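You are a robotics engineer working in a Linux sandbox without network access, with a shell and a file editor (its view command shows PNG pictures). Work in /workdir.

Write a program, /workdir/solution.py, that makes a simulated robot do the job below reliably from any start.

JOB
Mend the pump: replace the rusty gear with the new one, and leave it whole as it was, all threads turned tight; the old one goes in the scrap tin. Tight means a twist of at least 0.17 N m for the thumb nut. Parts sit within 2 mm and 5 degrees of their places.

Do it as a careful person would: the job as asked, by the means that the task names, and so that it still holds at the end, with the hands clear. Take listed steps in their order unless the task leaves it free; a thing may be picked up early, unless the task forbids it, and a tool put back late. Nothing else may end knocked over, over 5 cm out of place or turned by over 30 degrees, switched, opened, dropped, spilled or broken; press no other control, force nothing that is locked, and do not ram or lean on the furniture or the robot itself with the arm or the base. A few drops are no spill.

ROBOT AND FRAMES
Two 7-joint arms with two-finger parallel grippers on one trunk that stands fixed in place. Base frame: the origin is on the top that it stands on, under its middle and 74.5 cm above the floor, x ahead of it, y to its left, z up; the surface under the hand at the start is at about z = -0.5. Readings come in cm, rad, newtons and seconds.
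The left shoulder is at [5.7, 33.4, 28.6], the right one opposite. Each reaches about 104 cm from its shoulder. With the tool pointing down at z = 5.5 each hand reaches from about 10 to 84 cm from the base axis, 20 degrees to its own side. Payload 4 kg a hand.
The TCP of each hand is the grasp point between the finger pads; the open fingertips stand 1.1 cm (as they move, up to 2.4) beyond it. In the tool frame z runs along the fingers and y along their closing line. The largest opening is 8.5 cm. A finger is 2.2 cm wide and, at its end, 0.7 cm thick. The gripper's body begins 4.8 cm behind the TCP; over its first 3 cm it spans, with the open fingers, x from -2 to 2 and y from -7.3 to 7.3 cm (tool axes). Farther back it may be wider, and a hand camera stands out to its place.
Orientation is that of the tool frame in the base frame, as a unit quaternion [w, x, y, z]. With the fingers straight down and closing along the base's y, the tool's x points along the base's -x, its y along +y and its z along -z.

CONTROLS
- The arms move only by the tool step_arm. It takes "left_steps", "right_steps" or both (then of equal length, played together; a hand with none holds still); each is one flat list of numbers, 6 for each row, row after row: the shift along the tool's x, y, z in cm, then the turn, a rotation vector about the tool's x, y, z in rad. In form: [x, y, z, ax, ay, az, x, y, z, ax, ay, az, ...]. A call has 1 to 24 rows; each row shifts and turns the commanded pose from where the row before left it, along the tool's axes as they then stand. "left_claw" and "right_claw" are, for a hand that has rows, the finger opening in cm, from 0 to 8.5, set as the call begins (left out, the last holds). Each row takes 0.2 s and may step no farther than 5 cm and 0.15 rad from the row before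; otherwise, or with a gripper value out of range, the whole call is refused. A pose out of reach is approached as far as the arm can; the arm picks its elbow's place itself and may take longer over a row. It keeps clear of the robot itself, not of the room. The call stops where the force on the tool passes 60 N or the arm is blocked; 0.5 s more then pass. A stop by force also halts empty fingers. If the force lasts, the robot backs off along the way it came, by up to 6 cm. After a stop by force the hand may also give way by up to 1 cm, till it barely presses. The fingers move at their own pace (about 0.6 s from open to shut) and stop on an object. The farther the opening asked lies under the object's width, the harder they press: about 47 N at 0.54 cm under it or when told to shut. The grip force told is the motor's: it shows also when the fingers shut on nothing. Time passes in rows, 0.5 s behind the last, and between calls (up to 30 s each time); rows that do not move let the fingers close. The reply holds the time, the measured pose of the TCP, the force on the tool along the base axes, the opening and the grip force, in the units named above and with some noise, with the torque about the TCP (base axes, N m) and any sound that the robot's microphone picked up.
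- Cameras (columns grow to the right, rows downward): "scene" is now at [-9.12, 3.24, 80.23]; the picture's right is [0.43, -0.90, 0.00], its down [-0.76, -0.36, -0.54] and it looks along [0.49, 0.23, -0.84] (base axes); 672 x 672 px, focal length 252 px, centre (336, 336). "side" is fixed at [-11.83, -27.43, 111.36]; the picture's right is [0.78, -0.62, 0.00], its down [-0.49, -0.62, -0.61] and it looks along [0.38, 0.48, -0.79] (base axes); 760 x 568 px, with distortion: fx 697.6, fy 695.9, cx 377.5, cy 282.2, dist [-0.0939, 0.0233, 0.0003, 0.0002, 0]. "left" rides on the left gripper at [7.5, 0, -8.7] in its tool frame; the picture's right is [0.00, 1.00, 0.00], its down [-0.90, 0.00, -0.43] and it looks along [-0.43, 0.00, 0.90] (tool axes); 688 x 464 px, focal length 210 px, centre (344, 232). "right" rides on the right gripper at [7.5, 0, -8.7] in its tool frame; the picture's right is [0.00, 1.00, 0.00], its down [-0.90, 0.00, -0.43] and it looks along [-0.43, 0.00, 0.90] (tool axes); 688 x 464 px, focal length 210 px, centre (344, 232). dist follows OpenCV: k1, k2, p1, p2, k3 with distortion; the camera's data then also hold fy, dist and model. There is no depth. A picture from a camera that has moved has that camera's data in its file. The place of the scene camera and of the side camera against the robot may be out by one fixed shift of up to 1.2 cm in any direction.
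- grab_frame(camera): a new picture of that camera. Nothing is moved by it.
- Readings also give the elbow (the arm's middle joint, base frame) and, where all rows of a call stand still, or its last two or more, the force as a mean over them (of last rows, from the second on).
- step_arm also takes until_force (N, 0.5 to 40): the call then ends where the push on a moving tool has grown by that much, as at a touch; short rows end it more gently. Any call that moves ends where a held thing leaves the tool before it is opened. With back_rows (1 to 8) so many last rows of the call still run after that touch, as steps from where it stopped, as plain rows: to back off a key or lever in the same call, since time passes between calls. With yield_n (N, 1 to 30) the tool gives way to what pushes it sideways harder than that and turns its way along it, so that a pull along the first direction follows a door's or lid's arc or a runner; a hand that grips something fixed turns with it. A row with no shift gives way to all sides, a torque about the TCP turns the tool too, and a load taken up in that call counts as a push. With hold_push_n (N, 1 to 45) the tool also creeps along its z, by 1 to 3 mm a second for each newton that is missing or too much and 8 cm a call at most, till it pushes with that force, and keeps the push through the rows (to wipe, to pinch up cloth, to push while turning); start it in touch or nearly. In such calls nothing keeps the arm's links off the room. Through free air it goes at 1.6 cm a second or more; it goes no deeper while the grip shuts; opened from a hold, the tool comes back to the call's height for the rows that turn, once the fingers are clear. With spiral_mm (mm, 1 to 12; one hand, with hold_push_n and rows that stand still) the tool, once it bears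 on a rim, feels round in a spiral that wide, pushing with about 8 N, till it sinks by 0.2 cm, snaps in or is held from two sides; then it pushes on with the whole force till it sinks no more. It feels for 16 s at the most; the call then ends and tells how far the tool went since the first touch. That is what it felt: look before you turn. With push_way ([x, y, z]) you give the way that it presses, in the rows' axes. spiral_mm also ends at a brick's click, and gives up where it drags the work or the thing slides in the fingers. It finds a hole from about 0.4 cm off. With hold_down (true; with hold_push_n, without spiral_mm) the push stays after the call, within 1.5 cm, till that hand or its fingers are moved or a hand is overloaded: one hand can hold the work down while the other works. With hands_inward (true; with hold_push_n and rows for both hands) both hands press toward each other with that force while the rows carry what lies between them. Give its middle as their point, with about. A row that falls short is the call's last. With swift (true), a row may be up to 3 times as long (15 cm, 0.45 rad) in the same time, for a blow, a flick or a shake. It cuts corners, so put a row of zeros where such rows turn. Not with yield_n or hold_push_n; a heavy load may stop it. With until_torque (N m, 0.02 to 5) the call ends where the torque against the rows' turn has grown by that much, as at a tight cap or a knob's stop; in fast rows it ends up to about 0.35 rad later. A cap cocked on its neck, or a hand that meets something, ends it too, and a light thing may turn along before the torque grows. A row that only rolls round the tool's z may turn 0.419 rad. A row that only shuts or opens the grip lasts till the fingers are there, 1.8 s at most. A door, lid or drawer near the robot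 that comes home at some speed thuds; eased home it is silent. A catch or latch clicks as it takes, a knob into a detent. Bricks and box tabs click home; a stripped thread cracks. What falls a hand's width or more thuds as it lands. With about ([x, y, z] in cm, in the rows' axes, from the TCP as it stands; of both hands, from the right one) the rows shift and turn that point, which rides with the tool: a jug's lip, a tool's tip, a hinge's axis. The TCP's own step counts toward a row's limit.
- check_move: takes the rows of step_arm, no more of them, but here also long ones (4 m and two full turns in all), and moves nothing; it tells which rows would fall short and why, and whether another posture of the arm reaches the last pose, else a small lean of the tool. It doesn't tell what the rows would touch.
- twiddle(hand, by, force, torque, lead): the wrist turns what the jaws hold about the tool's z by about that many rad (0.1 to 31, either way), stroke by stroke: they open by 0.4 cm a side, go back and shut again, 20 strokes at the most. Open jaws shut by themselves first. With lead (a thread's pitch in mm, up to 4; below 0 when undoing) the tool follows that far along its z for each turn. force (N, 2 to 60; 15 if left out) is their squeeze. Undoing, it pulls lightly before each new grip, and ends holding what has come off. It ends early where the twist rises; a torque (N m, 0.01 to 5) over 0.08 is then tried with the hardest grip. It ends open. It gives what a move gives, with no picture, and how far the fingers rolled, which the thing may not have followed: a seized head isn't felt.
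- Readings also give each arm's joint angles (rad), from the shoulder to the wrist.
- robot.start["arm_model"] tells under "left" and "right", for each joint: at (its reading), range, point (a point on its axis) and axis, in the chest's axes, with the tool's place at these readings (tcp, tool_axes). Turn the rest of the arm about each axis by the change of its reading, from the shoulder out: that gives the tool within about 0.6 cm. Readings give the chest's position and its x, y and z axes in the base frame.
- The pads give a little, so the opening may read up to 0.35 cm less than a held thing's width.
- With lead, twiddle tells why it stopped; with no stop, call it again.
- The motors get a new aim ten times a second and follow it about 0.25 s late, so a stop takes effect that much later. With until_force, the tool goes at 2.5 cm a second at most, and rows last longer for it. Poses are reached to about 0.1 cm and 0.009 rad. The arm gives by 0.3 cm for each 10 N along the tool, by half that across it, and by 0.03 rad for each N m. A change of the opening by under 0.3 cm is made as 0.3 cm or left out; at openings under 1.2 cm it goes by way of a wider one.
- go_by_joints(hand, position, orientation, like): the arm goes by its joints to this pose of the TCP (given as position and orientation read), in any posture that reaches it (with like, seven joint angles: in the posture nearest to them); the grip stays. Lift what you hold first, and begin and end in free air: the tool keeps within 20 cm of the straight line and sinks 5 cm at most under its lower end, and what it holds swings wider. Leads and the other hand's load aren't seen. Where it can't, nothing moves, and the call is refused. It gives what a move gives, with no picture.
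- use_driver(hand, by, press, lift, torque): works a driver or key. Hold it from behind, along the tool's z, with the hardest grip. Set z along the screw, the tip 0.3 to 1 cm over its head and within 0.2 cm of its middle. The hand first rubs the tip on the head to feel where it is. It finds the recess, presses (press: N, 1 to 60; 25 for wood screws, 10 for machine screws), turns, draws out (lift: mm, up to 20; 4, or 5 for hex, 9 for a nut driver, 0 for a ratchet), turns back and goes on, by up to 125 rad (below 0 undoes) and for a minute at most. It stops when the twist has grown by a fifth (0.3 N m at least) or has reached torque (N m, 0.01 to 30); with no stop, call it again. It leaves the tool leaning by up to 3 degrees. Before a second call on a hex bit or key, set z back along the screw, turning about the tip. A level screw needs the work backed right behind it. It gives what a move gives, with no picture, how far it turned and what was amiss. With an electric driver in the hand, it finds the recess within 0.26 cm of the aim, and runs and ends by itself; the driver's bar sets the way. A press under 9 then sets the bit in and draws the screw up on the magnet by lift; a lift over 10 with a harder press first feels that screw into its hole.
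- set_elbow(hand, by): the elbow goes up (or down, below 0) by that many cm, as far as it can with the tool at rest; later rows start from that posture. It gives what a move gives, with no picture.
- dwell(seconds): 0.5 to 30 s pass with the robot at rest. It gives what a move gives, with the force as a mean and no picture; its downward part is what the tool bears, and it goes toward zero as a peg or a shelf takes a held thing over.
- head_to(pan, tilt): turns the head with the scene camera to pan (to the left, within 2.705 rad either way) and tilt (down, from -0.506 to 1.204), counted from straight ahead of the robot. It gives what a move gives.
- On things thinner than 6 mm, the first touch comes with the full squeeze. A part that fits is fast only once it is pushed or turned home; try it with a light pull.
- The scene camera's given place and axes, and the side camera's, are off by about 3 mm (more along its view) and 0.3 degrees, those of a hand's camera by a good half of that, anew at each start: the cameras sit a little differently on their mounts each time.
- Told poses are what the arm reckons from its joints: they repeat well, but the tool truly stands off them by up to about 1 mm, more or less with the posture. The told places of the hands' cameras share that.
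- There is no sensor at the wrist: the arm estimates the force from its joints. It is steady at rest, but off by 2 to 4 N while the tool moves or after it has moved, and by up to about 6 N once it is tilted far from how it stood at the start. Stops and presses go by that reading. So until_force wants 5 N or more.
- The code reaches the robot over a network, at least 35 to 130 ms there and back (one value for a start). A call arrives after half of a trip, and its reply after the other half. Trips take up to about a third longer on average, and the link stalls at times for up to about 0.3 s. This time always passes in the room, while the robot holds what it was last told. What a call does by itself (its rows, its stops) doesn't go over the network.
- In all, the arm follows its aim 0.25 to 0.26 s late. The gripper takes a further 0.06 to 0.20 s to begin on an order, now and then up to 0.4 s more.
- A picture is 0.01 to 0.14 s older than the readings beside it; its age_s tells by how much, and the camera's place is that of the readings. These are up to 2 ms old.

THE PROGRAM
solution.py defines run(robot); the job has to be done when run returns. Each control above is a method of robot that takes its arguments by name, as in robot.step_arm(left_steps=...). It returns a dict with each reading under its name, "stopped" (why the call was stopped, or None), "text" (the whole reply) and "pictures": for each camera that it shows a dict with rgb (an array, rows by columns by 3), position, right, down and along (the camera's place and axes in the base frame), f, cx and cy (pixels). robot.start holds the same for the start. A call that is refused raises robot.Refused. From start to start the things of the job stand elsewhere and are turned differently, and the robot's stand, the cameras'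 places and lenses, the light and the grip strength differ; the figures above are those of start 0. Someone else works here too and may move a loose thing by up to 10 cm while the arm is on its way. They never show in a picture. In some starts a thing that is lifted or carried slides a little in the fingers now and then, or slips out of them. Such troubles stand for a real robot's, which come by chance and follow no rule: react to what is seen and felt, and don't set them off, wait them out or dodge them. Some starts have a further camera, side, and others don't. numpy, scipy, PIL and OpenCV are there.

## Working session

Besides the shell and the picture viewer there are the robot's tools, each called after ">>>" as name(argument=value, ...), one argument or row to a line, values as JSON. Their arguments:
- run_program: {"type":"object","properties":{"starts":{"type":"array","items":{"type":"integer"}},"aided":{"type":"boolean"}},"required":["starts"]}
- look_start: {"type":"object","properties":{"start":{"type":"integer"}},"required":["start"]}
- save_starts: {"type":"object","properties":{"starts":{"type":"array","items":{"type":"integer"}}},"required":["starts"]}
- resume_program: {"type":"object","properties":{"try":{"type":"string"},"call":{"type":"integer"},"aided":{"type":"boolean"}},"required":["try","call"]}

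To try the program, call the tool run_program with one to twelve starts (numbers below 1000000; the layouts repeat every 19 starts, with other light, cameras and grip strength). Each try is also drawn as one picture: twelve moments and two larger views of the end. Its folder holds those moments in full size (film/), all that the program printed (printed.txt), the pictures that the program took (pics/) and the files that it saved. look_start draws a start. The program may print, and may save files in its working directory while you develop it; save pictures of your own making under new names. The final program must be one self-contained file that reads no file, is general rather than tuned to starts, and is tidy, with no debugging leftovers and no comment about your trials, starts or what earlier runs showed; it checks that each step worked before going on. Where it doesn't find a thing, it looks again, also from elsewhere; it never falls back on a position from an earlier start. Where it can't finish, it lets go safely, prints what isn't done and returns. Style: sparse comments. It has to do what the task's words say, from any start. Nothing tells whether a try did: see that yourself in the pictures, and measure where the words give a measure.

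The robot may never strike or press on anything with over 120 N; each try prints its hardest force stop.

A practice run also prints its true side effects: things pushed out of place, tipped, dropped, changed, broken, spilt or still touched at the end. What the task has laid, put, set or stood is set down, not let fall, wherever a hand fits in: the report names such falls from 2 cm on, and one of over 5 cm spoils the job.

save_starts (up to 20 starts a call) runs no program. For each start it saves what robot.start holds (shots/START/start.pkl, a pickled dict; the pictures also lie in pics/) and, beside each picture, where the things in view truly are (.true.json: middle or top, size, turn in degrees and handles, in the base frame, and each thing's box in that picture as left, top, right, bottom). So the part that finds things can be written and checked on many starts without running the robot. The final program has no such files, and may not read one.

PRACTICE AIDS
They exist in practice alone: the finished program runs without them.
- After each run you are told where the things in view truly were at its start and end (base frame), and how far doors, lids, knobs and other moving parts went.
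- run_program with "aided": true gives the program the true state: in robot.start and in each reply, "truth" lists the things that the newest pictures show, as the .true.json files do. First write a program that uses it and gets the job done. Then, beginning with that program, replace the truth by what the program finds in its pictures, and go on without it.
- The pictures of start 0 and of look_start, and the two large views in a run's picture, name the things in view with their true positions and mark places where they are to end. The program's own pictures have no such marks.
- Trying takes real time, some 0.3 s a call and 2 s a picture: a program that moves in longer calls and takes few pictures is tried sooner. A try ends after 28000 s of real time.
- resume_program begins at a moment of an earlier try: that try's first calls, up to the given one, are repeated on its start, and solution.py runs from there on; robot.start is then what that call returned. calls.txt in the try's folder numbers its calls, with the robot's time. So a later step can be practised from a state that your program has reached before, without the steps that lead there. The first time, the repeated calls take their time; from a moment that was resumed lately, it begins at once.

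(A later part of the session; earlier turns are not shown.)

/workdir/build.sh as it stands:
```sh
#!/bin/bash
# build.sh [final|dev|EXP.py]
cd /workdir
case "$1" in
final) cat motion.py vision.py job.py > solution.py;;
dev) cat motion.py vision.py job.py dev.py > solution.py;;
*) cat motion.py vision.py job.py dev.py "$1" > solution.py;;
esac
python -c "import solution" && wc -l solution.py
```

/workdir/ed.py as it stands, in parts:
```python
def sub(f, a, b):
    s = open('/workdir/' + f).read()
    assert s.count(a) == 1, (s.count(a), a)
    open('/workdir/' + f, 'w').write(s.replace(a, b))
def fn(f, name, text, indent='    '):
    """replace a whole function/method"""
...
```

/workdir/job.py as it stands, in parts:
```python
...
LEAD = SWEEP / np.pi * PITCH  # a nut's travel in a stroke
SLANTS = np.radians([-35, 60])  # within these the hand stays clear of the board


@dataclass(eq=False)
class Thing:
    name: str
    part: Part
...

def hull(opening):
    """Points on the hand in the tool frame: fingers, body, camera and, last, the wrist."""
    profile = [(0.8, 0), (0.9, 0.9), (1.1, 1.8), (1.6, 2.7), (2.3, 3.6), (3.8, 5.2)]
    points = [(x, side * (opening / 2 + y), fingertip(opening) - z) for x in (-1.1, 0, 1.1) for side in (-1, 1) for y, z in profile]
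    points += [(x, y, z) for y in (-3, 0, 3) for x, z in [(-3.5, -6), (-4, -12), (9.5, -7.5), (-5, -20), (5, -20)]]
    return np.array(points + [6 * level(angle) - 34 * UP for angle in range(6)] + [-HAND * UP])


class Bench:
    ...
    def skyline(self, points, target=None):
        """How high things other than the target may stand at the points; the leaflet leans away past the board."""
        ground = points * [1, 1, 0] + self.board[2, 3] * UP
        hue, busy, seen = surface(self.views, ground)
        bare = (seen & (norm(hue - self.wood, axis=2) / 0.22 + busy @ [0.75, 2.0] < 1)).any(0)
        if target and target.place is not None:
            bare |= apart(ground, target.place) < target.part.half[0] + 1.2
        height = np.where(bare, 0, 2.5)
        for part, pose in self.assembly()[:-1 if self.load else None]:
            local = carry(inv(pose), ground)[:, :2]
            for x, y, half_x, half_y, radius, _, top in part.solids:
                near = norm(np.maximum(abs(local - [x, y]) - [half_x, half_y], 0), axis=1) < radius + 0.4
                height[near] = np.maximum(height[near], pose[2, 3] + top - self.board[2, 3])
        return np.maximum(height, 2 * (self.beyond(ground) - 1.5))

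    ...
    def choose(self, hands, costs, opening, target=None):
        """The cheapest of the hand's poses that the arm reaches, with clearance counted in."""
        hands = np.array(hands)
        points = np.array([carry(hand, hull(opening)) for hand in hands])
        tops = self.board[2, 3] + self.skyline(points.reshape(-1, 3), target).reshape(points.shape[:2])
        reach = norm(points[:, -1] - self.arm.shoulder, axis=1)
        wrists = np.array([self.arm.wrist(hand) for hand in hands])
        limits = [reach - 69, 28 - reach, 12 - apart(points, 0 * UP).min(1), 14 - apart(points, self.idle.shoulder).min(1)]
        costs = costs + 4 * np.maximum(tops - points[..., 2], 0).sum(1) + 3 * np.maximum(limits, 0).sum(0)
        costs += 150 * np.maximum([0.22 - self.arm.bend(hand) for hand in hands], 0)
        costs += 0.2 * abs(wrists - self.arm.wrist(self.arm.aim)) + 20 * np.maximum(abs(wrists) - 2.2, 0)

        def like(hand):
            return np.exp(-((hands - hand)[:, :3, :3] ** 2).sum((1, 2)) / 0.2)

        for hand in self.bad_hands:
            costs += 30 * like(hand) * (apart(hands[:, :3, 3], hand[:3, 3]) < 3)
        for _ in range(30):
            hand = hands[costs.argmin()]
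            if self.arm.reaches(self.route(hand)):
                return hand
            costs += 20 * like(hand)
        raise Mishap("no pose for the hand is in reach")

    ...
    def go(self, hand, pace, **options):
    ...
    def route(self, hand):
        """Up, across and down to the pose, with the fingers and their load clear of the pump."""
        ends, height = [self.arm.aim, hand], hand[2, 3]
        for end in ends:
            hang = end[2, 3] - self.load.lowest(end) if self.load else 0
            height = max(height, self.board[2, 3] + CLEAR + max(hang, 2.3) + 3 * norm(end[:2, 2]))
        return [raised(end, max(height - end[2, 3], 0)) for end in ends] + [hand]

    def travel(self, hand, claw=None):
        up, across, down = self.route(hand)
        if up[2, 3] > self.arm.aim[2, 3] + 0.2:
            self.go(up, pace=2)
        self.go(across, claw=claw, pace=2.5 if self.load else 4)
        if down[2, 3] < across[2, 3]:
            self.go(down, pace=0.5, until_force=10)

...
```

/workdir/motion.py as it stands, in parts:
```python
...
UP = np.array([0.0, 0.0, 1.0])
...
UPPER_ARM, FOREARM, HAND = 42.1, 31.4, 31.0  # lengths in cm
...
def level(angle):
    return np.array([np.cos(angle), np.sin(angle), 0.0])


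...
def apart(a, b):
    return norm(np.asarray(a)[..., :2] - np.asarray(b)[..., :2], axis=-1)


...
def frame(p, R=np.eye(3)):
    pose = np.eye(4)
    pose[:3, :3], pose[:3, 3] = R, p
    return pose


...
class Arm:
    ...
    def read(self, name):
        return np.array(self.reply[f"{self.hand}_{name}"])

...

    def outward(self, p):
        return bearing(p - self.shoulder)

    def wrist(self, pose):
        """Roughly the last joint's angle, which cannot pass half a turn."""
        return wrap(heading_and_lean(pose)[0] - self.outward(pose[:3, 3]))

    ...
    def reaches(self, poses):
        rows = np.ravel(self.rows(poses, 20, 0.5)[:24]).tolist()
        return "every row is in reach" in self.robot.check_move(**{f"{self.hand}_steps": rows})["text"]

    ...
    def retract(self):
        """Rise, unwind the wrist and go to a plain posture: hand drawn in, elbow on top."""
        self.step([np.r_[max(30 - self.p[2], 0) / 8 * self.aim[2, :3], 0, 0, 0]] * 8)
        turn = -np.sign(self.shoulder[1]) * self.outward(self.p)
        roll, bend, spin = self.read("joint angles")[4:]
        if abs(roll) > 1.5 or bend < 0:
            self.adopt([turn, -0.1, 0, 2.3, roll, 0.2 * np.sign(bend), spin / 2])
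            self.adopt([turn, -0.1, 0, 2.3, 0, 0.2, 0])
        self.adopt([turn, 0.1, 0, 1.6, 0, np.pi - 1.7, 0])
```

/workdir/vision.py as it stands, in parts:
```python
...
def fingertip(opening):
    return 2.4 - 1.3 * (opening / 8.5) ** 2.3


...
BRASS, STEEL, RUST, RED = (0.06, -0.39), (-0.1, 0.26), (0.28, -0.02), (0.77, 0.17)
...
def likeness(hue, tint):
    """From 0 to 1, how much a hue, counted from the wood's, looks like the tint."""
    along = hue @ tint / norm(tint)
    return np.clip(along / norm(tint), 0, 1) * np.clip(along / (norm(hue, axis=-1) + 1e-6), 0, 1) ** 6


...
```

```bash
cd /workdir && cat vision.py; cat sm.sh lg.sh tv.py ed.py; cat exp_mix.py
```

```text
# Shapes


def outline(x, y, half_x, half_y, radius, z, gap=0.25):
    """Points and tangents round a rectangle grown by radius: a disc, a slot or a plate."""
    fine = []
    for quarter, (sx, sy) in enumerate([(1, 1), (-1, 1), (-1, -1), (1, -1)]):
        angle = (quarter + np.linspace(0, 1, 16)) * np.pi / 2
        fine += zip(x + sx * half_x + radius * np.cos(angle), y + sy * half_y + radius * np.sin(angle))
    return resample(np.array(fine), z, gap)


def resample(loop, z, gap):
    loop = np.c_[loop, np.full(len(loop), z)]
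    loop = np.r_[loop, loop[:1]]
    run = np.r_[0, np.cumsum(norm(np.diff(loop, axis=0), axis=1))]
    count = 12 * int(np.ceil(run[-1] / gap / 12))
    marks = (np.arange(count) + 0.5) * run[-1] / count
    before, after = (np.stack([np.interp(marks + d, run, c) for c in loop.T], 1) for d in (-0.02, 0.02))
    return np.c_[(before + after) / 2, (after - before) / 0.04]


def hidden(points, eye, solids):
    """Which points the solids (x, y, half x, half y, radius, foot, top) hide from the eye."""
    ray = eye - points + 1e-9
    out = np.zeros(len(points), bool)
    for x, y, hx, hy, radius, foot, top in solids:
        low = ([x - hx - radius, y - hy - radius, foot + 0.03] - points) / ray
        high = ([x + hx + radius, y + hy + radius, top - 0.03] - points) / ray
        enter = np.maximum(np.minimum(low, high).max(1), 0)
        leave = np.minimum(np.maximum(low, high).min(1), 1)
        for share in np.linspace(0, 1, 7):
            q = points + (enter + share * (leave - enter))[:, None] * ray
            beyond = np.maximum(np.abs(q[:, :2] - [x, y]) - [hx, hy], 0)
            out |= (enter < leave) & (np.hypot(*beyond.T) < radius - 0.02)
    return out


def fingertip(opening):
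    return 2.4 - 1.3 * (opening / 8.5) ** 2.3


def gripper(opening):
    tip, solids = fingertip(opening), [(0, 0, 0, 1, 3.7, -14, -6.0)]
    for side in (-1, 1):
        solids.append((0, side * (opening / 2 + 0.6), 1.1, 0.6, 0.12, tip - 3.9, tip + 0.15))
        solids.append((0, side * (opening / 2 + 2.2), 1.5, 1.9, 0.2, -7, tip - 2.8))
    return solids


def disc(x, y, radius, z, gap=0.2):
    return outline(x, y, 0, 0, radius, z, gap)


def ridges(foot, top):
    return [np.r_[2.1 * level(k * TOOTH) + z * UP, UP] for k in range(12) for z in np.linspace(foot, top, 4)]


def teeth(z, gap):
    flank = [(1.39, 0.19), (1.72, 0.2), (1.92, 0.14), (2.08, 0.06)]
    tooth = np.array([(r, -w, 0) for r, w in flank] + [(r, w, 0) for r, w in flank[::-1]])
    return resample(np.vstack([tooth @ rot(UP * k * TOOTH).T for k in range(12)])[:, :2], z, gap)


class Part:
    """A rigid shape: its sharp edges and the solids that it is made of.

    middle is its centre's height on its axis, and period the turn after which it looks the same.
    tilts and leans hold the angles in degrees at which it may lie on a top, or lean on another thing.
    grips holds where on its axis it is taken and how wide it is there: standing, then lying.
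    sure is the match at which it counts as seen.
    """

    def __init__(self, rims, solids, middle=0.0, period=0.0, tilts=(0,), leans=(), grips=(), sure=0.6):
        self.rims, self.solids, self.middle, self.period = np.vstack(rims), solids, middle, period
        self.tilts, self.leans, self.grips, self.sure = tilts, leans, grips, sure
        self.half = self.rims[:, :2].max(0)
        self.skin = np.vstack([np.zeros(6)] + rims + [outline(*solid[:6]) for solid in solids])[:, :3]
        self.spins = np.linspace(0, period, int(period * self.half[0] / 0.4) + 1, endpoint=False)

    def centre(self, pose):
        return carry(pose, self.middle * UP)

    def lowest(self, pose):
        return carry(pose, self.skin)[:, 2].min()

    def edges(self, eye):
        edges = [self.rims]
        for x, y, half_x, half_y, radius, foot, top in self.solids:
            reach = apart(eye, (x, y))
            if half_x == half_y == 0 and radius < min(1.3, reach):
                for side in (-1, 1):
                    flank = [x, y, 0] + radius * level(bearing(eye - [x, y, 0]) + side * np.arccos(radius / reach))
                    edges += [np.r_[flank + z * UP, UP] for z in np.arange(foot + 0.2, top - 0.15, 0.3)]
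        edges = np.vstack(edges)
        rays = edges[:, :3] - eye
        edges = edges[np.abs((rays * edges[:, 3:]).sum(1)) < 0.85 * norm(rays, axis=1)]
        return edges[~hidden(edges[:, :3], eye, self.solids)]

    def resting(self, place, tilts):
        """The poses in which the part touches a top at this place."""
        for tilt in np.radians(tilts):
            ways, spins = [0], self.spins
            if np.sin(tilt) > 0.1:
                ways, spins = np.arange(0, 2 * np.pi, min(0.4 / self.half[0], 0.262)), spins[::len(spins) // 4 or 1]
            for way, spin in itertools.product(ways, spins):
                pose = spun(frame(place, rot(UP * way) @ rot([tilt, 0, 0])), spin) @ frame(-self.middle * UP)
                yield raised(pose, place[2] - self.lowest(pose))


# The parts' sizes in cm. The pump's x axis runs from the drive gear to the gear that is changed.
STUDS = [(4.5, -2.6), (-4.5, 2.6), (-4.5, -2.6), (4.5, 2.6)]
AXLE, TOOTH, PITCH = 1.8, np.pi / 6, 0.125
GEAR_SEAT, COVER_SEAT, NUT_SEAT, THREAD_TOP, BOSS_TOP = 0.5, 3.2, 4.0, 4.8, 5.5
BOARD_HALF = (36, 14)
POCKETS = np.vstack([disc(x, 0, 2.18, 3.15) for x in (-AXLE, AXLE)])

BODY = Part(
    [outline(0, 0, 4.8, 2.8, 0.8, 3.15, 0.35), POCKETS[apart(abs(POCKETS), (AXLE, 0)) > 2.15]],
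    [(0, 0, 4.8, 2.8, 0.8, 0, 3.15), (0, 0, 0.3, 5.6, 0.3, 1.0, 2.3)] + [(x, y, 0, 0, 0.38, 3.2, 5.5) for x, y in STUDS],
)
COVER = Part(
    [outline(0, 0, 4.8, 2.8, 0.8, 0.78, 0.35), outline(0, 0, AXLE, 0, 1.2, 2.28, 0.5)]
    + [disc(x, 0, 0.67, 2.3) for x in (-AXLE, AXLE)] + [disc(x, y, 0.47, 0.8, 0.3) for x, y in STUDS],
    [(0, 0, 4.8, 2.8, 0.8, 0, 0.8), (0, 0, AXLE, 0, 1.2, 0.8, 2.3)],
    middle=0.8, period=np.pi, leans=(18, 33, 50), grips=[(1.65, 2.4)], sure=0.62,
)
NUT = Part(
    [disc(0, 0, 1.17, 2.37), disc(0, 0, 0.46, 2.4, 0.13), disc(0, 0, 1.19, 1.2, 0.35)]
    + [disc(0, 0, 0.7, 0), disc(0, 0, 0.46, 0)],
    [(0, 0, 0, 0, 1.19, 1.2, 2.37), (0, 0, 0, 0, 0.7, 0, 1.2)],
    middle=1.2, tilts=(0, 35, 67, 90, 180), grips=[(1.8, 2.4)], sure=0.45,
)
GEAR = Part(
    [teeth(2.68, 0.2), disc(0, 0, 0.57, 4.67), teeth(0.97, 0.3), disc(0, 0, 0.46, 0), ridges(1.25, 2.45)],
    [(0, 0, 0, 0, 1.95, 1.0, 2.66), (0, 0, 0, 0, 0.6, 2.66, 4.67), (0, 0, 0, 0, 0.6, 0, 1.0)],
    middle=1.85, period=TOOTH, tilts=(0, 31, 90, 128, 180), grips=[(3.6, 1.2), (1.6, 4.1)], sure=0.36,
)
SUNK_GEAR = Part([teeth(2.68, 0.2), disc(0, 0, 0.57, 4.67)], GEAR.solids[1:2], middle=1.85, period=TOOTH, sure=0.3)
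DRIVE_GEAR = Part([teeth(2.68, 0.2)], [(0, 0, 0, 0, 0.6, 2.68, 6.2)], middle=1.85, period=TOOTH, sure=0.25)
TIN = Part([outline(0, 0, 4.8, 3.8, 1.2, 3.0, 0.4)], [], middle=1.5, period=np.pi, sure=0.65)
TIN_FLOOR = 0.4


# Seeing

# Hues as they differ from the board's wood.
BRASS, STEEL, RUST, RED = (0.06, -0.39), (-0.1, 0.26), (0.28, -0.02), (0.77, 0.17)

# How far a fit may move a part along and about the axes, and the camera on its mount.
FREE = np.array([1, 1, 1, 0.2, 0.2, 0.2])
LEVEL = FREE * [1, 1, 1, 0, 0, 1]
FLAT = FREE * [1, 1, 0, 0, 0, 1]
ON_AXLE = np.array([0.03, 0.03, 1, 0, 0, 0.2])
IN_FINGERS = np.array([0.1, 0.02, 0.02, 0, 0.05, 0.05])
MOUNT = np.array([0.2, 0.2, 0.3, 0.003, 0.003, 0.003])


def sample(image, pixels):
    flat = np.float32(pixels).reshape(-1, 2)
    padded = np.resize(flat, (len(flat) // 1024 + 1, 1024, 2))
    values = cv2.remap(image, padded, None, cv2.INTER_LINEAR)
    return values.reshape((-1,) + image.shape[2:])[:len(flat)].reshape(pixels.shape[:-1] + image.shape[2:])


def blur(image, sigma):
    return cv2.GaussianBlur(np.float32(image), (0, 0), sigma)


def likeness(hue, tint):
    """From 0 to 1, how much a hue, counted from the wood's, looks like the tint."""
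    along = hue @ tint / norm(tint)
    return np.clip(along / norm(tint), 0, 1) * np.clip(along / (norm(hue, axis=-1) + 1e-6), 0, 1) ** 6


class View:
    """A picture with its camera. mount is the camera's error on its mount: shift, then turn."""

    def __init__(self, picture, mount=np.zeros(6), hand=None, opening=None):
        axes = np.array([picture[name] for name in ("right", "down", "along")]).T
        self.told, self.mount, self.hand, self.opening = frame(picture["position"], axes), mount, hand, opening
        self.focal, self.centre = picture["f"], np.array([picture["cx"], picture["cy"]]) - 0.5
        self.size = np.array(picture["rgb"].shape[1::-1])
        self.rgb = blur(picture["rgb"], 0.7)
        self.tone = np.sqrt(self.rgb + 8)
        self.hue = 2 * np.log(self.tone[..., [0, 2]] / self.tone[..., [1]])
        gy, gx = np.gradient(self.tone, axis=(0, 1))
        xx, yy, xy = (blur((a * b).sum(2), 0.7) for a, b in ((gx, gx), (gy, gy), (gx, gy)))
        self.grain = np.dstack([xx - yy, 2 * xy]) / (xx + yy + 0.06)[..., None]
        edgy = blur(norm(self.grain, axis=2), 3)
        self.busy = np.dstack([edgy, edgy - norm(blur(self.grain, 3), axis=2)])

    @property
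    def camera(self):
        return self.told @ frame(self.mount[:3], rot(self.mount[3:]))

    def from_hand(self):
        """The same picture with the tool frame in place of the base frame."""
        view = copy.copy(self)
        view.told, view.hand = inv(self.hand) @ self.told, np.eye(4)
        return view

    def project(self, points):
        q = carry(inv(self.camera), points)
        return self.centre + self.focal * q[..., :2] / np.maximum(q[..., 2:], 0.5)

    def sees(self, points):
        """Which points lie in the picture and not behind the gripper."""
        pixels = self.project(points)
        inside = ((pixels > 6) & (pixels < self.size - 7)).all(-1)
        if self.hand is None:
            return inside
        back = inv(self.hand)
        return inside & ~hidden(carry(back, points), carry(back, self.camera[:3, 3]), gripper(self.opening))

    def edges(self, part, pose, others=()):
        """The part's visible edges: points, their pixels and their normals in the picture."""
        eye = self.camera[:3, 3]
        edges = part.edges(carry(inv(pose), eye))
        points, ahead = carry(pose, edges[:, :3]), carry(pose, edges[:, :3] + 0.01 * edges[:, 3:])
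        keep = self.sees(points)
        for other, place in others:
            back = inv(place)
            keep &= ~hidden(carry(back, points), carry(back, eye), other.solids)
        pixels = self.project(points)
        keep = np.flatnonzero(keep)[np.unique(pixels[keep] // 2 @ [1, 1024], return_index=True)[1]]
        along = self.project(ahead[keep]) - pixels[keep]
        along /= norm(along, axis=1, keepdims=True) + 1e-12
        return points[keep], pixels[keep], np.c_[-along[:, 1], along[:, 0]]

    def agreement(self, pixels, normals, even=True):
        """1 where the picture has an edge that runs as expected, down to -1 where one runs across.

        With even, lines that all run one way, as in wood grain, add up to nothing.
        """
        wanted = np.c_[normals[:, 0] ** 2 - normals[:, 1] ** 2, 2 * normals[:, 0] * normals[:, 1]]
        wanted -= even * wanted.sum(0) / max(len(wanted), 1)
        return (sample(self.grain, pixels) * np.float32(wanted)).sum(-1)

    def edge_offsets(self, pixels, normals, span):
        """How far along each normal the nearest clear edge lies, and how much to trust it."""
        steps = np.arange(-span - 1, span + 1.01, 0.5)
        profile = sample(self.tone, pixels[:, None] + steps[:, None] * normals[:, None])
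        slope = norm(profile[:, 2:] - profile[:, :-2], axis=2)
        left, middle, right, steps = slope[:, :-2], slope[:, 1:-1], slope[:, 2:], steps[2:-2]
        crests = middle * (middle >= left) * (middle > right)
        best = np.arange(len(pixels)), (crests * np.exp(-0.7 * (steps / span) ** 2)).argmax(1)
        bend = np.maximum(2 * middle[best] - left[best] - right[best], 1e-6)
        offsets = steps[best[1]] + np.clip(0.25 * (right[best] - left[best]) / bend, -0.25, 0.25)
        aligned = np.clip(self.agreement(pixels + offsets[:, None] * normals, normals, even=False), 0, 1)
        return offsets, aligned * np.minimum(crests[best] / 0.8, 1)


def match(views, part, pose, others=()):
    """How well the pictures show the part at this pose: about 0 for nothing, 1 at best."""
    votes = np.concatenate([view.agreement(*view.edges(part, pose, others)[1:]) for view in views])
    return votes.sum() / max(len(votes), len(part.rims) * len(views) / 5)


def refine(views, part, pose, freedom=LEVEL, others=(), spans=(4, 3, 2, 1.5, 1.5), mount=None):
    """Pull the part's edges onto the pictures' edges; with mount, calibrate the camera as well.

    freedom is how far the pose may go along and about the base axes.
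    """
    loose = np.r_[freedom, MOUNT * (mount is not None)] + 1e-7
    moved = np.r_[np.zeros(6), np.zeros(6) if mount is None else mount]
    for span in spans:
        slopes, offsets, trust, pivot = [], [], [], part.centre(pose)
        for view in views:
            points, pixels, normals = view.edges(part, pose, others)
            offset, weight = view.edge_offsets(pixels, normals, span)
            pull = np.stack([((view.project(points + 0.01 * e) - pixels) * normals).sum(1) for e in np.eye(3)], 1) / 0.01
            axes, eye = view.camera[:3, :3], view.camera[:3, 3]
            slopes.append(np.c_[pull, np.cross(points - pivot, pull), -pull @ axes, -np.cross(points - eye, pull) @ axes])
            offsets.append(offset)
            trust.append(weight)
        slopes, offsets, trust = np.vstack(slopes) * loose, np.concatenate(offsets), np.concatenate(trust)
        change = np.zeros(12)
        for _ in range(5):
            weighted = slopes.T * trust / (1 + ((offsets - slopes @ change) / (0.3 * span)) ** 2)
            change = np.linalg.solve(weighted @ slopes + np.eye(12), weighted @ offsets - moved / loose)
        change *= loose
        moved += change
        pose = frame(pivot + change[:3], rot(change[3:6])) @ frame(-pivot) @ pose
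        if mount is not None:
            mount += change[6:]
    return pose


def scan(views, part, pose, shifts, others=()):
    """The best match among shifted copies of the pose, with that copy."""
    votes, count = np.zeros(len(shifts)), 0
    for view in views:
        points, pixels, normals = view.edges(part, pose, others)
        if len(points):
            drift = view.project(points.mean(0) + shifts) - view.project(points.mean(0))
            votes += view.agreement(np.float32(pixels) + np.float32(drift)[:, None], normals).sum(1)
            count += len(points)
    return votes.max() / max(count, len(part.rims) * len(views) / 5), frame(shifts[votes.argmax()]) @ pose


def best_fit(views, part, poses, shifts, freedom, others=()):
    """Scan from each of the poses, refine the most promising, and return match and pose of the best."""
    rough = sorted((scan(views, part, pose, shifts.reshape(-1, 3), others) for pose in poses), key=lambda fit: -fit[0])
    fine = [refine(views, part, pose, freedom, others) for _, pose in rough[:5]]
    return max(((match(views, part, pose, others), pose) for pose in fine), key=lambda fit: fit[0])


def surface(views, points):
    """Hue, busyness (of all edges, of bent ones) and visibility at the points, view by view."""
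    pixels = [view.project(points) for view in views]
    hue = np.array([sample(view.hue, at) for view, at in zip(views, pixels)])
    busy = np.array([sample(view.busy, at) for view, at in zip(views, pixels)])
    return hue, busy, np.array([view.sees(points) for view in views])


def peaks(score, ground, spacing, count):
    score = score.copy()
    for _ in range(count):
        best = np.unravel_index(score.argmax(), score.shape)
        yield best
        score[apart(ground, ground[best]) < spacing] = 0


def pump_guesses(view):
    """Poses at which the head camera shows a dark, grey thing in the middle of a pale wooden board."""
    ground = grid(60, 80, 0.5) + [40, 0, 1.5]
    red, green, blue = cv2.split(sample(view.rgb, view.project(ground)))
    warm = red - blue
    pale = np.minimum(green, 3 * warm + 20)

    def contrast(image, plus, minus):
        return np.maximum(cv2.filter2D(image, -1, np.float32(plus / plus.sum() - minus / minus.sum())), 0)

    angles, scores = np.radians(np.arange(0, 180, 3)), []
    for angle in angles:
        offset = np.abs(grid(42, 42, 0.5) @ rot(UP * angle))[..., :2]
        off_pump, off_board = (offset - COVER.half).max(2), (offset - BOARD_HALF).max(2)
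        around = (off_pump > 3) & (off_pump < 9)
        edge = contrast(pale, abs(off_board + 1.5) < 1.5, abs(off_board - 1) < 1)
        scores.append(edge * contrast(warm, around, off_pump < 0) * contrast(red, around, off_pump < 1))
    in_front = (ground[..., 0] > 10) & (norm(ground, axis=2) < 75)
    turn = angles[np.argmax(scores, 0)]
    return [spun(frame(ground[at]), turn[at]) for at in peaks(np.max(scores, 0) * in_front, ground, 8, 2)]
#!/bin/bash
# sm.sh RUNPREFIX : mishaps/results per start
for d in runs/$1*; do echo "--- $d"; awk '{ if ($1 ~ /^[0-9]+$/) n=$1; else if ($1=="!") n=$2; if ($1=="Once"||$1=="Stopped:"||$1=="RESULT"||$1 ~ /Error/) print n, $0 }' $d/log.txt | sed -e 's/Once more with the //' -e 's/stopped in row [0-9]* (.* hand): //' -e 's/the force on the tool changed.*/touch/' -e 's/  */ /g' -e 's/array//g' | cut -c1-${2:-120} | uniq -f1 -c | sed 's/^ *1 //;s/^ *\([0-9]*\) /\1x /'; done
#!/bin/bash
# lg.sh RUN FROM TO [width]
awk -v a=$2 -v b=$3 '{ if ($1 ~ /^[0-9]+$/) n=$1; else if ($1=="!") n=$2; if (n>=a && n<=b) print }' runs/$1/log.txt | grep -v -E ' (stroke|free_spot|choose) ' | sed -e 's/  */ /g' -e 's/step_arm //' -e 's/; the commanded pose is now the measured one//' | cut -c1-${4:-170}
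exec(open('motion.py').read()+open('vision.py').read()+open('job.py').read())
import pickle,glob,time,sys
np.set_printoptions(precision=2,suppress=True,linewidth=200)
def load(d):
    S=pickle.load(open(glob.glob('runs/'+d)[0]+'/shots.pkl','rb'))
    for s in S:
        if 'p' in s: s['hand']=frame(s['p'],s['R'])
    return S
def pic(s): return s['rgb'] if s['rgb'].ndim==3 else cv2.imdecode(s['rgb'],1)
def mk(s,m=None): return View(dict(s,rgb=pic(s)),s['mount'] if m is None else m,s['hand'],s['w'])
def tpose(s,name,k=0):
    t=[t for t in s['truth'] if t['name']==name][k]
    return frame([*t['centre'][:2],t['centre'][2]-t['size'][2]/2],rot(UP*np.radians(t['yaw'])))
def draw(v,items,half=90,k=2.6,others=()):
    c=v.project(items[0][0].centre(items[0][1]))
    M=np.array([[k,0,k*(half-c[0])],[0,k,k*(half-c[1])]])
    im=cv2.warpAffine(np.uint8(v.rgb),M,(int(2*half*k),)*2,flags=cv2.INTER_CUBIC)
    for part,pose in items:
        for u in v.edges(part,pose,others)[1]:
            cv2.circle(im,tuple(np.int32((M@np.r_[u,1])*16)),12,(0,255,0),-1,cv2.LINE_AA,4)
    return im
def sheet(c,n=3,f='/tmp/a.png'):
    c=c+[c[0]*0]*(-len(c)%n)
    cv2.imwrite(f,np.vstack([np.hstack(c[i:i+n]) for i in range(0,len(c),n)])[:,:,::-1])
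def err(T,T0,per=360): return np.r_[T[:3,3]-T0[:3,3],wrap(np.degrees(bearing(T[:3,0])-bearing(T0[:3,0])),per)]
def tl(P): return round(np.degrees(np.arccos(np.clip(P[2,2],-1,1))),1)
if sys.argv[0]=='tv.py':   # tv.py RUN FROMCALL TOCALL
    S=[s for s in load(sys.argv[1]) if int(sys.argv[2])<=s['call']<=int(sys.argv[3])][:12]
    sheet([cv2.putText(cv2.resize(pic(s),(516,348),interpolation=cv2.INTER_AREA),f"{s['call']} {' '.join(s['by'][1:])}",(5,340),0,.6,(255,255,0),2) for s in S],3)
def sub(f, a, b):
    s = open('/workdir/' + f).read()
    assert s.count(a) == 1, (s.count(a), a)
    open('/workdir/' + f, 'w').write(s.replace(a, b))
def fn(f, name, text, indent='    '):
    """replace a whole function/method"""
    import re
    s = open('/workdir/' + f).read()
    a = s.index(f'\n{indent}def {name}(') + 1
    m = re.search(r'\n\n(?=%s[^ \n]|\n?[^ \n])' % indent, s[a:])
    b = a + m.start() + 1 if m else len(s)
    text = text.strip('\n')
    open('/workdir/' + f, 'w').write(s[:a] + text + '\n' + s[b:] if text else s[:a - 1] + s[b:])
def exp_cov(robot):
    job = Job(robot)
    job.find_pump()
    job.find(job.tin)
    rng = np.random.default_rng(int(abs(job.pump[0, 3]) * 100))
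    for n in job.nuts: job.bring(n, job.put_aside)
    thing = job.cover
    def upright(thing):
        job.check_hold()
        if abs(job.load.skew) > 0.06 or job.load.slid:
            job.put_aside(thing); raise Mishap('regrip')
        t = [t for t in robot.truth if thing.name in t['name']][0]
        print('RESULT held', carry(inv(job.arm.pose), t['centre']), t['tilt'])
    def drop(k):
        way = job.kept_free - job.pump[:3, 3]
        p = job.over(job.pump[:3, 3] + way / norm(way) * rng.uniform(*[(6, 9), (1, 6), (6, 11), (4, 14)][k]), 5)
        hand = job.hand_for(thing.seat, 0); hand[:3, 3] = p
        job.travel(job.route(hand)[1])
        job.arm.claw(6); job.arm.claw(0); job.arm.rest(10); job.snap()
        print('RESULT dropped at', carry(inv(job.board), job.arm.p), [(carry(inv(job.board), t['centre']).round(1), t['tilt']) for t in robot.truth if thing.name in t['name']])
        try: job.check_load()
        except Mishap: pass
    try:
        for k in range(5):
            job.bring(thing, upright)
            if k < 4:
                try: drop(k)
                except Mishap as e: print('drop', e)
        job.bring(thing, job.fit_cover)
    except Trouble as e: print('RESULT FAIL', e)
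    job.withdraw()
    print('done')
def exp_drop(robot):
    job = Job(robot); job.find_pump(); job.find(job.tin)
    rng = np.random.default_rng(int(abs(job.pump[0, 3]) * 10))
    def upright(thing):
        if abs(job.load.skew) > 0.06:
            job.put_aside(thing); raise Mishap('regrip')
        job.snap()
        t = min([t for t in robot.truth if thing.name in t['name']], key=lambda t: norm(t['centre'] - job.arm.p))
        print('RESULT held', carry(inv(job.arm.pose), t['centre']), t['tilt'])
    def drop(thing, k):
        p = job.over(carry(job.board, [rng.uniform(-8, 14), rng.uniform(-7, 7), 0]), 5)
        slant = [0, 0.6, 0, 0.9][k % 4] * (thing is not job.cover)
        job.travel(job.route(frame(p, slanted(job.arm.outward(p) + rng.uniform(-1, 1), slant)))[1])
        job.arm.claw(6); job.arm.claw(0); job.snap()
        print('RESULT dropped', thing.name, 'at', carry(inv(job.board), job.arm.p), [(carry(inv(job.board), t['centre']).round(1), t['tilt']) for t in robot.truth if thing.name in t['name'] and min(norm(carry(job.pump @ n.seat, 1.3 * UP) - t['centre']) for n in job.nuts) > .4])
        try: job.check_load()
        except Mishap: pass
    for thing in (job.new, job.nuts[0]):
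        try:
            for k in range(5):
                job.bring(thing, upright)
                if k < 4:
                    try: drop(thing, k)
                    except Mishap as e: print('drop', e)
            job.bring(thing, job.put_aside)
        except Trouble as e: print('RESULT FAIL', e); job.withdraw()
    print('done')

def experiment(robot):
    x = [t for t in robot.truth if t['name'] == 'pump body'][0]['centre'][0]
    (exp_cov if min(abs(x - np.array([33.0, 45.0, 23.2, 33.3]))) < 0.12 else exp_drop)(robot)
```

```bash
cd /workdir && ./lg.sh 021_start14 200 320 200 | grep -v -E 'check_move|set_elbow' | head -70; python tv.py 021_start14 215 310
```

```text
210 t320 recognise [new gear [V V V] [19.61 -5.44 2.64] [0 31 90 128]] -> [0.62 <[19.58 -5.38 0.76] yaw -163.6 tilt 0.0>] 
210 t320 find -> <[19.58 -5.38 0.76] yaw -163.6 tilt 0.0> 
 true [([19.6, -5.5, 3.1], -74.0, 0)]
224 t343 take_up -> None hold <[ 0. -0. 5.4] yaw -76.8 tilt 180.0> slid False
 true [([19.6, -5.5, 3.1], -74.0, 0)]
RESULT held [-0.11 -0.03 3.02] 0
226 t344 bring [new gear upright] -> None 
 ! 230 heard: thud
RESULT dropped new gear at [-7. -2.63 14.23] [(array([-11.4, -5.6, 2.3]), 30)]
== [new gear upright]
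246 t373 recognise [new gear [V V V] [26.05 26.14 15.08] [0 31 90 128]] -> [0 <[26.46 24.66 3.82] yaw 177.6 tilt 125.9>] 
246 t373 recognise [new gear [V V V] [26.05 26.14 15.08] [0 31 90 128]] -> [0 <[27.37 27.37 6.74] yaw 0.9 tilt 83.7>] 
246 t373 candidates -> [[19.53 35.22 2.7 ] [33.48 30.55 2.7 ] [30.2 27.84 2.7 ]] 
259 t416 recognise [new gear [V V V] [19.53 35.22 2.7 ] [0 31 90 128]] -> [0 <[16.15 34. 4.05] yaw 95.5 tilt 122.5>] 
259 t416 recognise [new gear [V V V] [19.53 35.22 2.7 ] [0 31 90 128]] -> [0 <[17.09 33.23 1.8 ] yaw 87.2 tilt 90.1>] 
270 t455 recognise [new gear [V V V] [33.48 30.55 2.7 ] [0 31 90 128]] -> [0 <[30.16 32.11 2.46] yaw 87.1 tilt 92.8>] 
270 t455 recognise [new gear [V V V] [33.48 30.55 2.7 ] [0 31 90 128]] -> [0 <[33.29 30.6 0.84] yaw 172.1 tilt 87.3>] 
281 t497 recognise [new gear [V V V] [30.2 27.84 2.7 ] [0 31 90 128]] -> [0 <[30.88 25.81 4.22] yaw -178.9 tilt 125.7>] 
281 t497 recognise [new gear [V V V] [30.2 27.84 2.7 ] [0 31 90 128]] -> [0 <[30.97 24.89 2.07] yaw -178.9 tilt 113.6>] 
293 t540 candidates -> [[12.53 35.05 2.7 ] [33.51 33.3 2.7 ] [32.95 27.81 2.7 ]] 
305 t553 recognise [new gear [V V V] [12.53 35.05 2.7 ] [0 31 90 128]] -> [0.26 <[13.29 35.19 3.71] yaw -120.7 tilt 127.0>] 
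305 t553 recognise [new gear [V V V] [12.53 35.05 2.7 ] [0 31 90 128]] -> [0.50 <[12.61 35.53 2.65] yaw -147.7 tilt 127.7>] 
305 t553 find -> <[12.61 35.53 2.65] yaw -147.7 tilt 127.7> 
 true [([11.4, 37.0, 1.1], -74.0, 125)]
```

View /tmp/a.png

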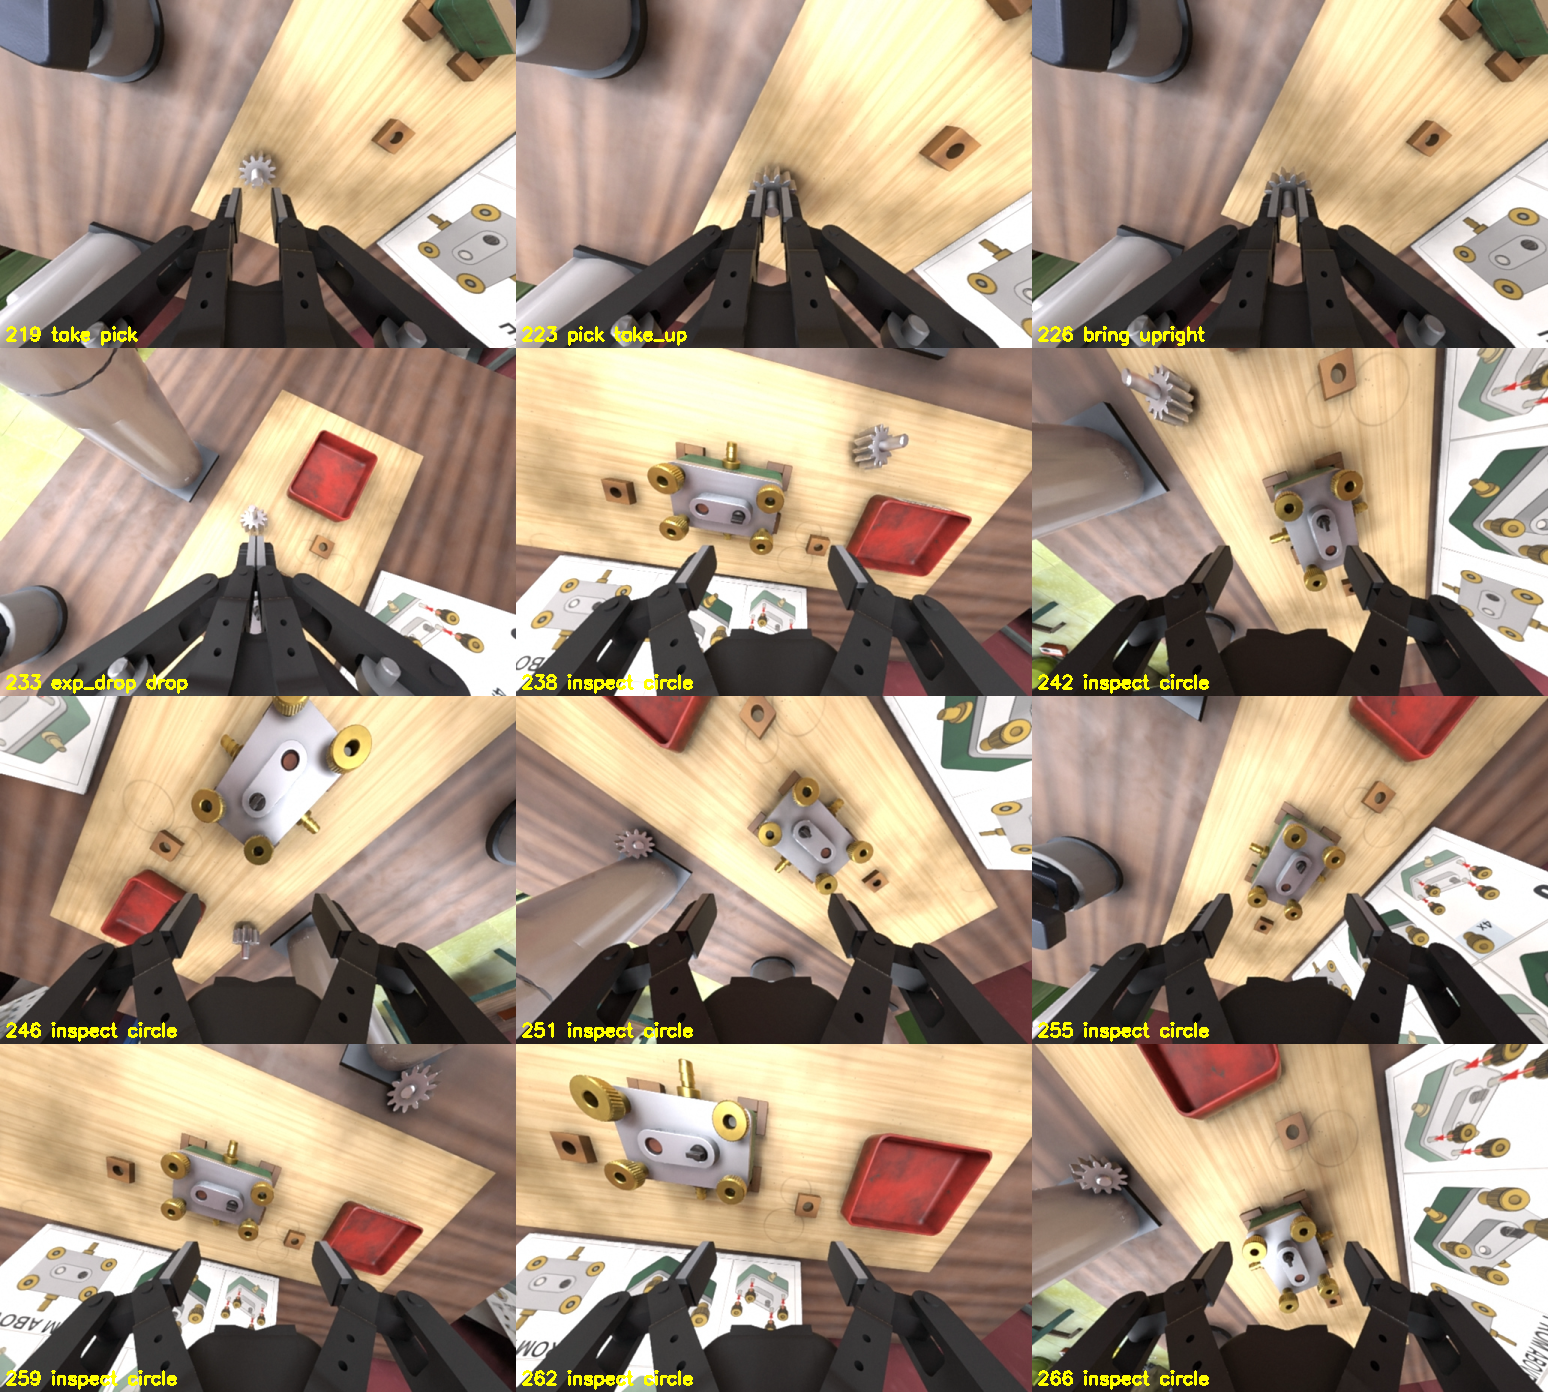

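```bash
cd /workdir && ./lg.sh 021_start14 305 470 220 | grep -v -E 'check_move|set_elbow' | head -40; grep -n 'choose' runs/021_start14/log.txt | cut -c1-140 | head -12
```

```text
305 t553 recognise [new gear [V V V] [12.53 35.05 2.7 ] [0 31 90 128]] -> [0.26 <[13.29 35.19 3.71] yaw -120.7 tilt 127.0>] 
305 t553 recognise [new gear [V V V] [12.53 35.05 2.7 ] [0 31 90 128]] -> [0.50 <[12.61 35.53 2.65] yaw -147.7 tilt 127.7>] 
305 t553 find -> <[12.61 35.53 2.65] yaw -147.7 tilt 127.7> 
 true [([11.4, 37.0, 1.1], -74.0, 125)]
Once more with the new gear: no pose for the hand is in reach.
347 t592 recognise [new gear [V V V] [11.64 36.63 1.52] [0 31 90 128]] -> [0.53 <[12.61 35.49 2.88] yaw -150.6 tilt 133.7>] 
347 t592 find -> <[12.61 35.49 2.88] yaw -150.6 tilt 133.7> 
 true [([11.4, 37.0, 1.1], -74.0, 125)]
Once more with the new gear: no pose for the hand is in reach.
388 t611 recognise [new gear [V V V] [11.79 36.54 1.6 ] [0 31 90 128]] -> [0.50 <[12.61 35.56 2.66] yaw -128.5 tilt 129.5>] 
388 t611 find -> <[12.61 35.56 2.66] yaw -128.5 tilt 129.5> 
 true [([11.4, 37.0, 1.1], -74.0, 125)]
Once more with the new gear: no pose for the hand is in reach.
429 t629 recognise [new gear [V V V] [11.66 36.62 1.49] [0 31 90 128]] -> [0.50 <[12.59 35.55 2.68] yaw -129.0 tilt 129.2>] 
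429 t629 find -> <[12.59 35.55 2.68] yaw -129.0 tilt 129.2> 
 true [([11.4, 37.0, 1.1], -74.0, 125)]
Once more with the new gear: no pose for the hand is in reach.
470 t648 recognise [new gear [V V V] [11.65 36.63 1.51] [0 31 90 128]] -> [0.49 <[12.66 35.51 2.76] yaw -128.5 tilt 129.3>] 
470 t648 find -> <[12.66 35.51 2.76] yaw -128.5 tilt 129.3> 
 true [([11.4, 37.0, 1.1], -74.0, 125)]
17:87 t117 choose  -> <[26.35  5.52  6.12] yaw 174.1 tilt 180.0> 
30:134 t208 choose  -> <[24.08 31.51  4.16] yaw -117.9 tilt 152.9> 
35:150 t234 choose  -> <[19.17  6.31  4.06] yaw -165.0 tilt 120.0> 
42:173 t267 choose  -> <[17.87  4.93  6.2 ] yaw 47.0 tilt 179.8> 
47:190 t292 choose  -> <[20.33 -5.09  6.36] yaw 30.0 tilt 150.0> 
54:211 t320 choose  -> <[19.58 -5.38  6.16] yaw 119.6 tilt 180.0> 
```

```bash
cd /workdir && ./sm.sh 021_start9 140 | head -30;  grep -n 'choose' runs/021_start9/log.txt | cut -c1-140 | head -14; grep -n -E 'joint 6|joint 5' runs/021_start9/log.txt | grep -v check_move | head -5 | cut -c1-220
```

```text
--- runs/021_start9
97x RESULT held [ 0.02 -0.05 2.9 ] 0
99x RESULT dropped new gear at [ 0.08 1.34 12.96] [(([ 4.3, 15.8, 1.3]), 69)]
2x 157 new gear: regrip.
239x RESULT held [0. 0.05 2.98] 0
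246x RESULT dropped new gear at [ 9.55 4.25 13.96] [(([10.3, 5.5, 2.4]), 0)]
276x RESULT held [ 0.02 -0.01 3. ] 0
278x RESULT dropped new gear at [-1.38 0.54 12.94] [(([ 5.8, 10.7, 2.2]), 30)]
2x 381 new gear: regrip.
449x RESULT held [-0.09 0.03 2.91] 0
456x RESULT held [-0.06 -0. 2.85] 41
504x thumb nut: out of reach.
609x RESULT held [ 0.04 -0.01 2.44] 2
611x RESULT dropped thumb nut at [-5.61 -3.22 11.25] [(([-9.8, -5.5, 1.1]), 180)]
2x 667 thumb nut: regrip.
736x RESULT held [-0.14 -0.02 2.19] 0
738x RESULT dropped thumb nut at [11.76 -3.34 12.75] [(([13.3, -5.2, 1.2]), 180)]
791x thumb nut: regrip.
826x thumb nut: touch
873x thumb nut: something is in the way.
2x 882 thumb nut: touch
900x thumb nut: something is in the way.
2x 911 thumb nut: regrip.
967x RESULT FAIL too many mishaps with the thumb nut
17:84 t127 choose  -> <[34.76 -1.15  6.35] yaw 69.2 tilt 180.0> 
31:133 t227 choose  -> <[ 42.38 -11.89   4.16] yaw -94.5 tilt 157.2> 
36:149 t276 choose  -> <[35.4  -8.82  4.2 ] yaw -135.0 tilt 120.0> 
52:183 t320 choose  -> <[33.05 -9.39  6.42] yaw -0.9 tilt 175.1> 
58:202 t350 choose  -> <[52.4  -5.19  6.53] yaw 30.0 tilt 145.0> 
65:227 t386 choose  -> <[51.55 -5.66  6.36] yaw -155.2 tilt 180.0> 
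76:264 t443 choose  -> <[34.61 -4.18  6.35] yaw 73.6 tilt 180.0> 
96:357 t690 choose  -> <[57.17 -8.88  3.85] yaw -46.1 tilt 158.2> 
101:374 t719 choose  -> <[ 24.72 -11.33   4.24] yaw -135.0 tilt 120.0> 
108:400 t759 choose  -> <[ 23.02 -13.63   6.31] yaw 53.0 tilt 170.5> 
113:417 t785 choose  -> <[32.84 -9.67  6.58] yaw 60.0 tilt 160.0> 
121:438 t813 choose  -> <[ 32.61 -10.15   6.3 ] yaw 179.1 tilt 180.0> 
137:480 t878 choose  -> <[32.96 -9.84  6.45] yaw 60.0 tilt 180.0> 
177:641 t1170 choose  -> <[51.74 12.8   3.19] yaw -94.7 tilt 120.0> 
133:      ! 463 step_arm left hand SHORT: row 3 (row 3: joint 6, 7 at its end; short by 0.2 cm and 0.105 rad)
142:      ! 497 step_arm left hand SHORT: row 8 (row 8: joint 6, 7 at its end; short by 0.3 cm and 0.14 rad)
148:      ! 504 step_arm left hand SHORT: row 1 (row 1: joint 6, 7 at its end; short by 0.5 cm and 0.122 rad)
150:      ! 506 step_arm left hand SHORT: row 4 (row 4: joint 6, 7 at its end; short by 2.3 cm and 0.0 rad)
209:      ! 759 step_arm left hand SHORT: row 2 (row 2: joint 6, 7 at its end; short by 0.4 cm and 0.14 rad)
```

```bash
cd /workdir && python - <<'E'
from ed import *
sub('motion.py', '''    def outward(self, p):''', '''    @property
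    def flipped(self):
        roll, bend = self.read("joint angles")[4:6]
        return abs(roll) > 1.5 or bend < 0

    def outward(self, p):''')
sub('motion.py', '''        roll, bend, spin = self.read("joint angles")[4:]
        if abs(roll) > 1.5 or bend < 0:
''', '''        if self.flipped:
            roll, bend, spin = self.read("joint angles")[4:]
''')
sub('job.py', '''        self.go(across, claw=claw, pace=2.5 if self.load else 4)
''', '''        for _ in range(2):
            if self.arm.flipped:
                self.arm.retract()
            self.go(across, claw=claw, pace=2.5 if self.load else 4)
            if not self.arm.flipped:
                break
''')
sub('job.py', '''            bare |= apart(ground, target.place) < target.part.half[0] + 1.2
''', '''            tin = (likeness(hue - self.wood, RED) > 0.5).mean(0) > 0.5
            bare |= ~tin & (apart(ground, target.place) < target.part.half[0] + 1.2)
''')
fn('job.py', 'hull', '''
def hull(opening):
    """Points on the hand in the tool frame: the fingers, then the bulk behind them."""
    profile = [(0.8, 0), (0.9, 0.9), (1.1, 1.8), (1.6, 2.7), (2.3, 3.6), (3.8, 5.2)]
    finger = np.array([(x, opening / 2 + y, fingertip(opening) - z) for x in (-1.1, 0, 1.1) for y, z in profile])
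    return np.vstack([finger, finger * [1, -1, 1], BULK])
''', '')
sub('job.py', '''SLANTS = np.radians([-35, 60])  # within these the hand stays clear of the board
''', '''SLANTS = np.radians([-35, 60])  # within these the hand stays clear of the board

# Points on the gripper's body, its camera and the wrist, in the tool frame.
BULK = [(x, y, z) for y in (-3, 0, 3) for x, z in [(-3.5, -6), (-4, -12), (9.5, -7.5), (-5, -20), (5, -20)]]
BULK += [6 * level(angle) - 34 * UP for angle in range(6)] + [-HAND * UP]
''')
sub('job.py', '''        tops = self.board[2, 3] + self.skyline(points.reshape(-1, 3), target).reshape(points.shape[:2])
        reach = norm(points[:, -1] - self.arm.shoulder, axis=1)
        wrists = np.array([self.arm.wrist(hand) for hand in hands])
        limits = [reach - 69, 28 - reach, 12 - apart(points, 0 * UP).min(1), 14 - apart(points, self.idle.shoulder).min(1)]
        costs = costs + 4 * np.maximum(tops - points[..., 2], 0).sum(1) + 3 * np.maximum(limits, 0).sum(0)
''', '''        tops = self.board[2, 3] + self.skyline(points.reshape(-1, 3), target).reshape(points.shape[:2])
        overlap = np.maximum(tops - points[..., 2], 0)
        reach = norm(points[:, -1] - self.arm.shoulder, axis=1)
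        trunk, other = (apart(points, place).min(1) for place in (0 * UP, self.idle.shoulder))
        wrists = np.array([self.arm.wrist(hand) for hand in hands])
        costs = costs + 4 * overlap.sum(1) + 3 * np.maximum([reach - 69, 28 - reach, 12 - trunk, 14 - other], 0).sum(0)
        costs[overlap[:, -len(BULK):].max(1) > 4] = np.inf
''')
sub('job.py', '''            if self.arm.reaches(self.route(hand)):
                return hand
''', '''            if costs.min() < np.inf and self.arm.reaches(self.route(hand)):
                return hand
''')
E
./build.sh final; awk 'length>120 {print FILENAME": "FNR": "length}' motion.py vision.py job.py; python -m pyflakes solution.py 2>&1 | head
```

```text
1322 solution.py
vision.py: 122: 121
vision.py: 274: 121
vision.py: 276: 122
job.py: 463: 122
python3.13: No module named pyflakes
```

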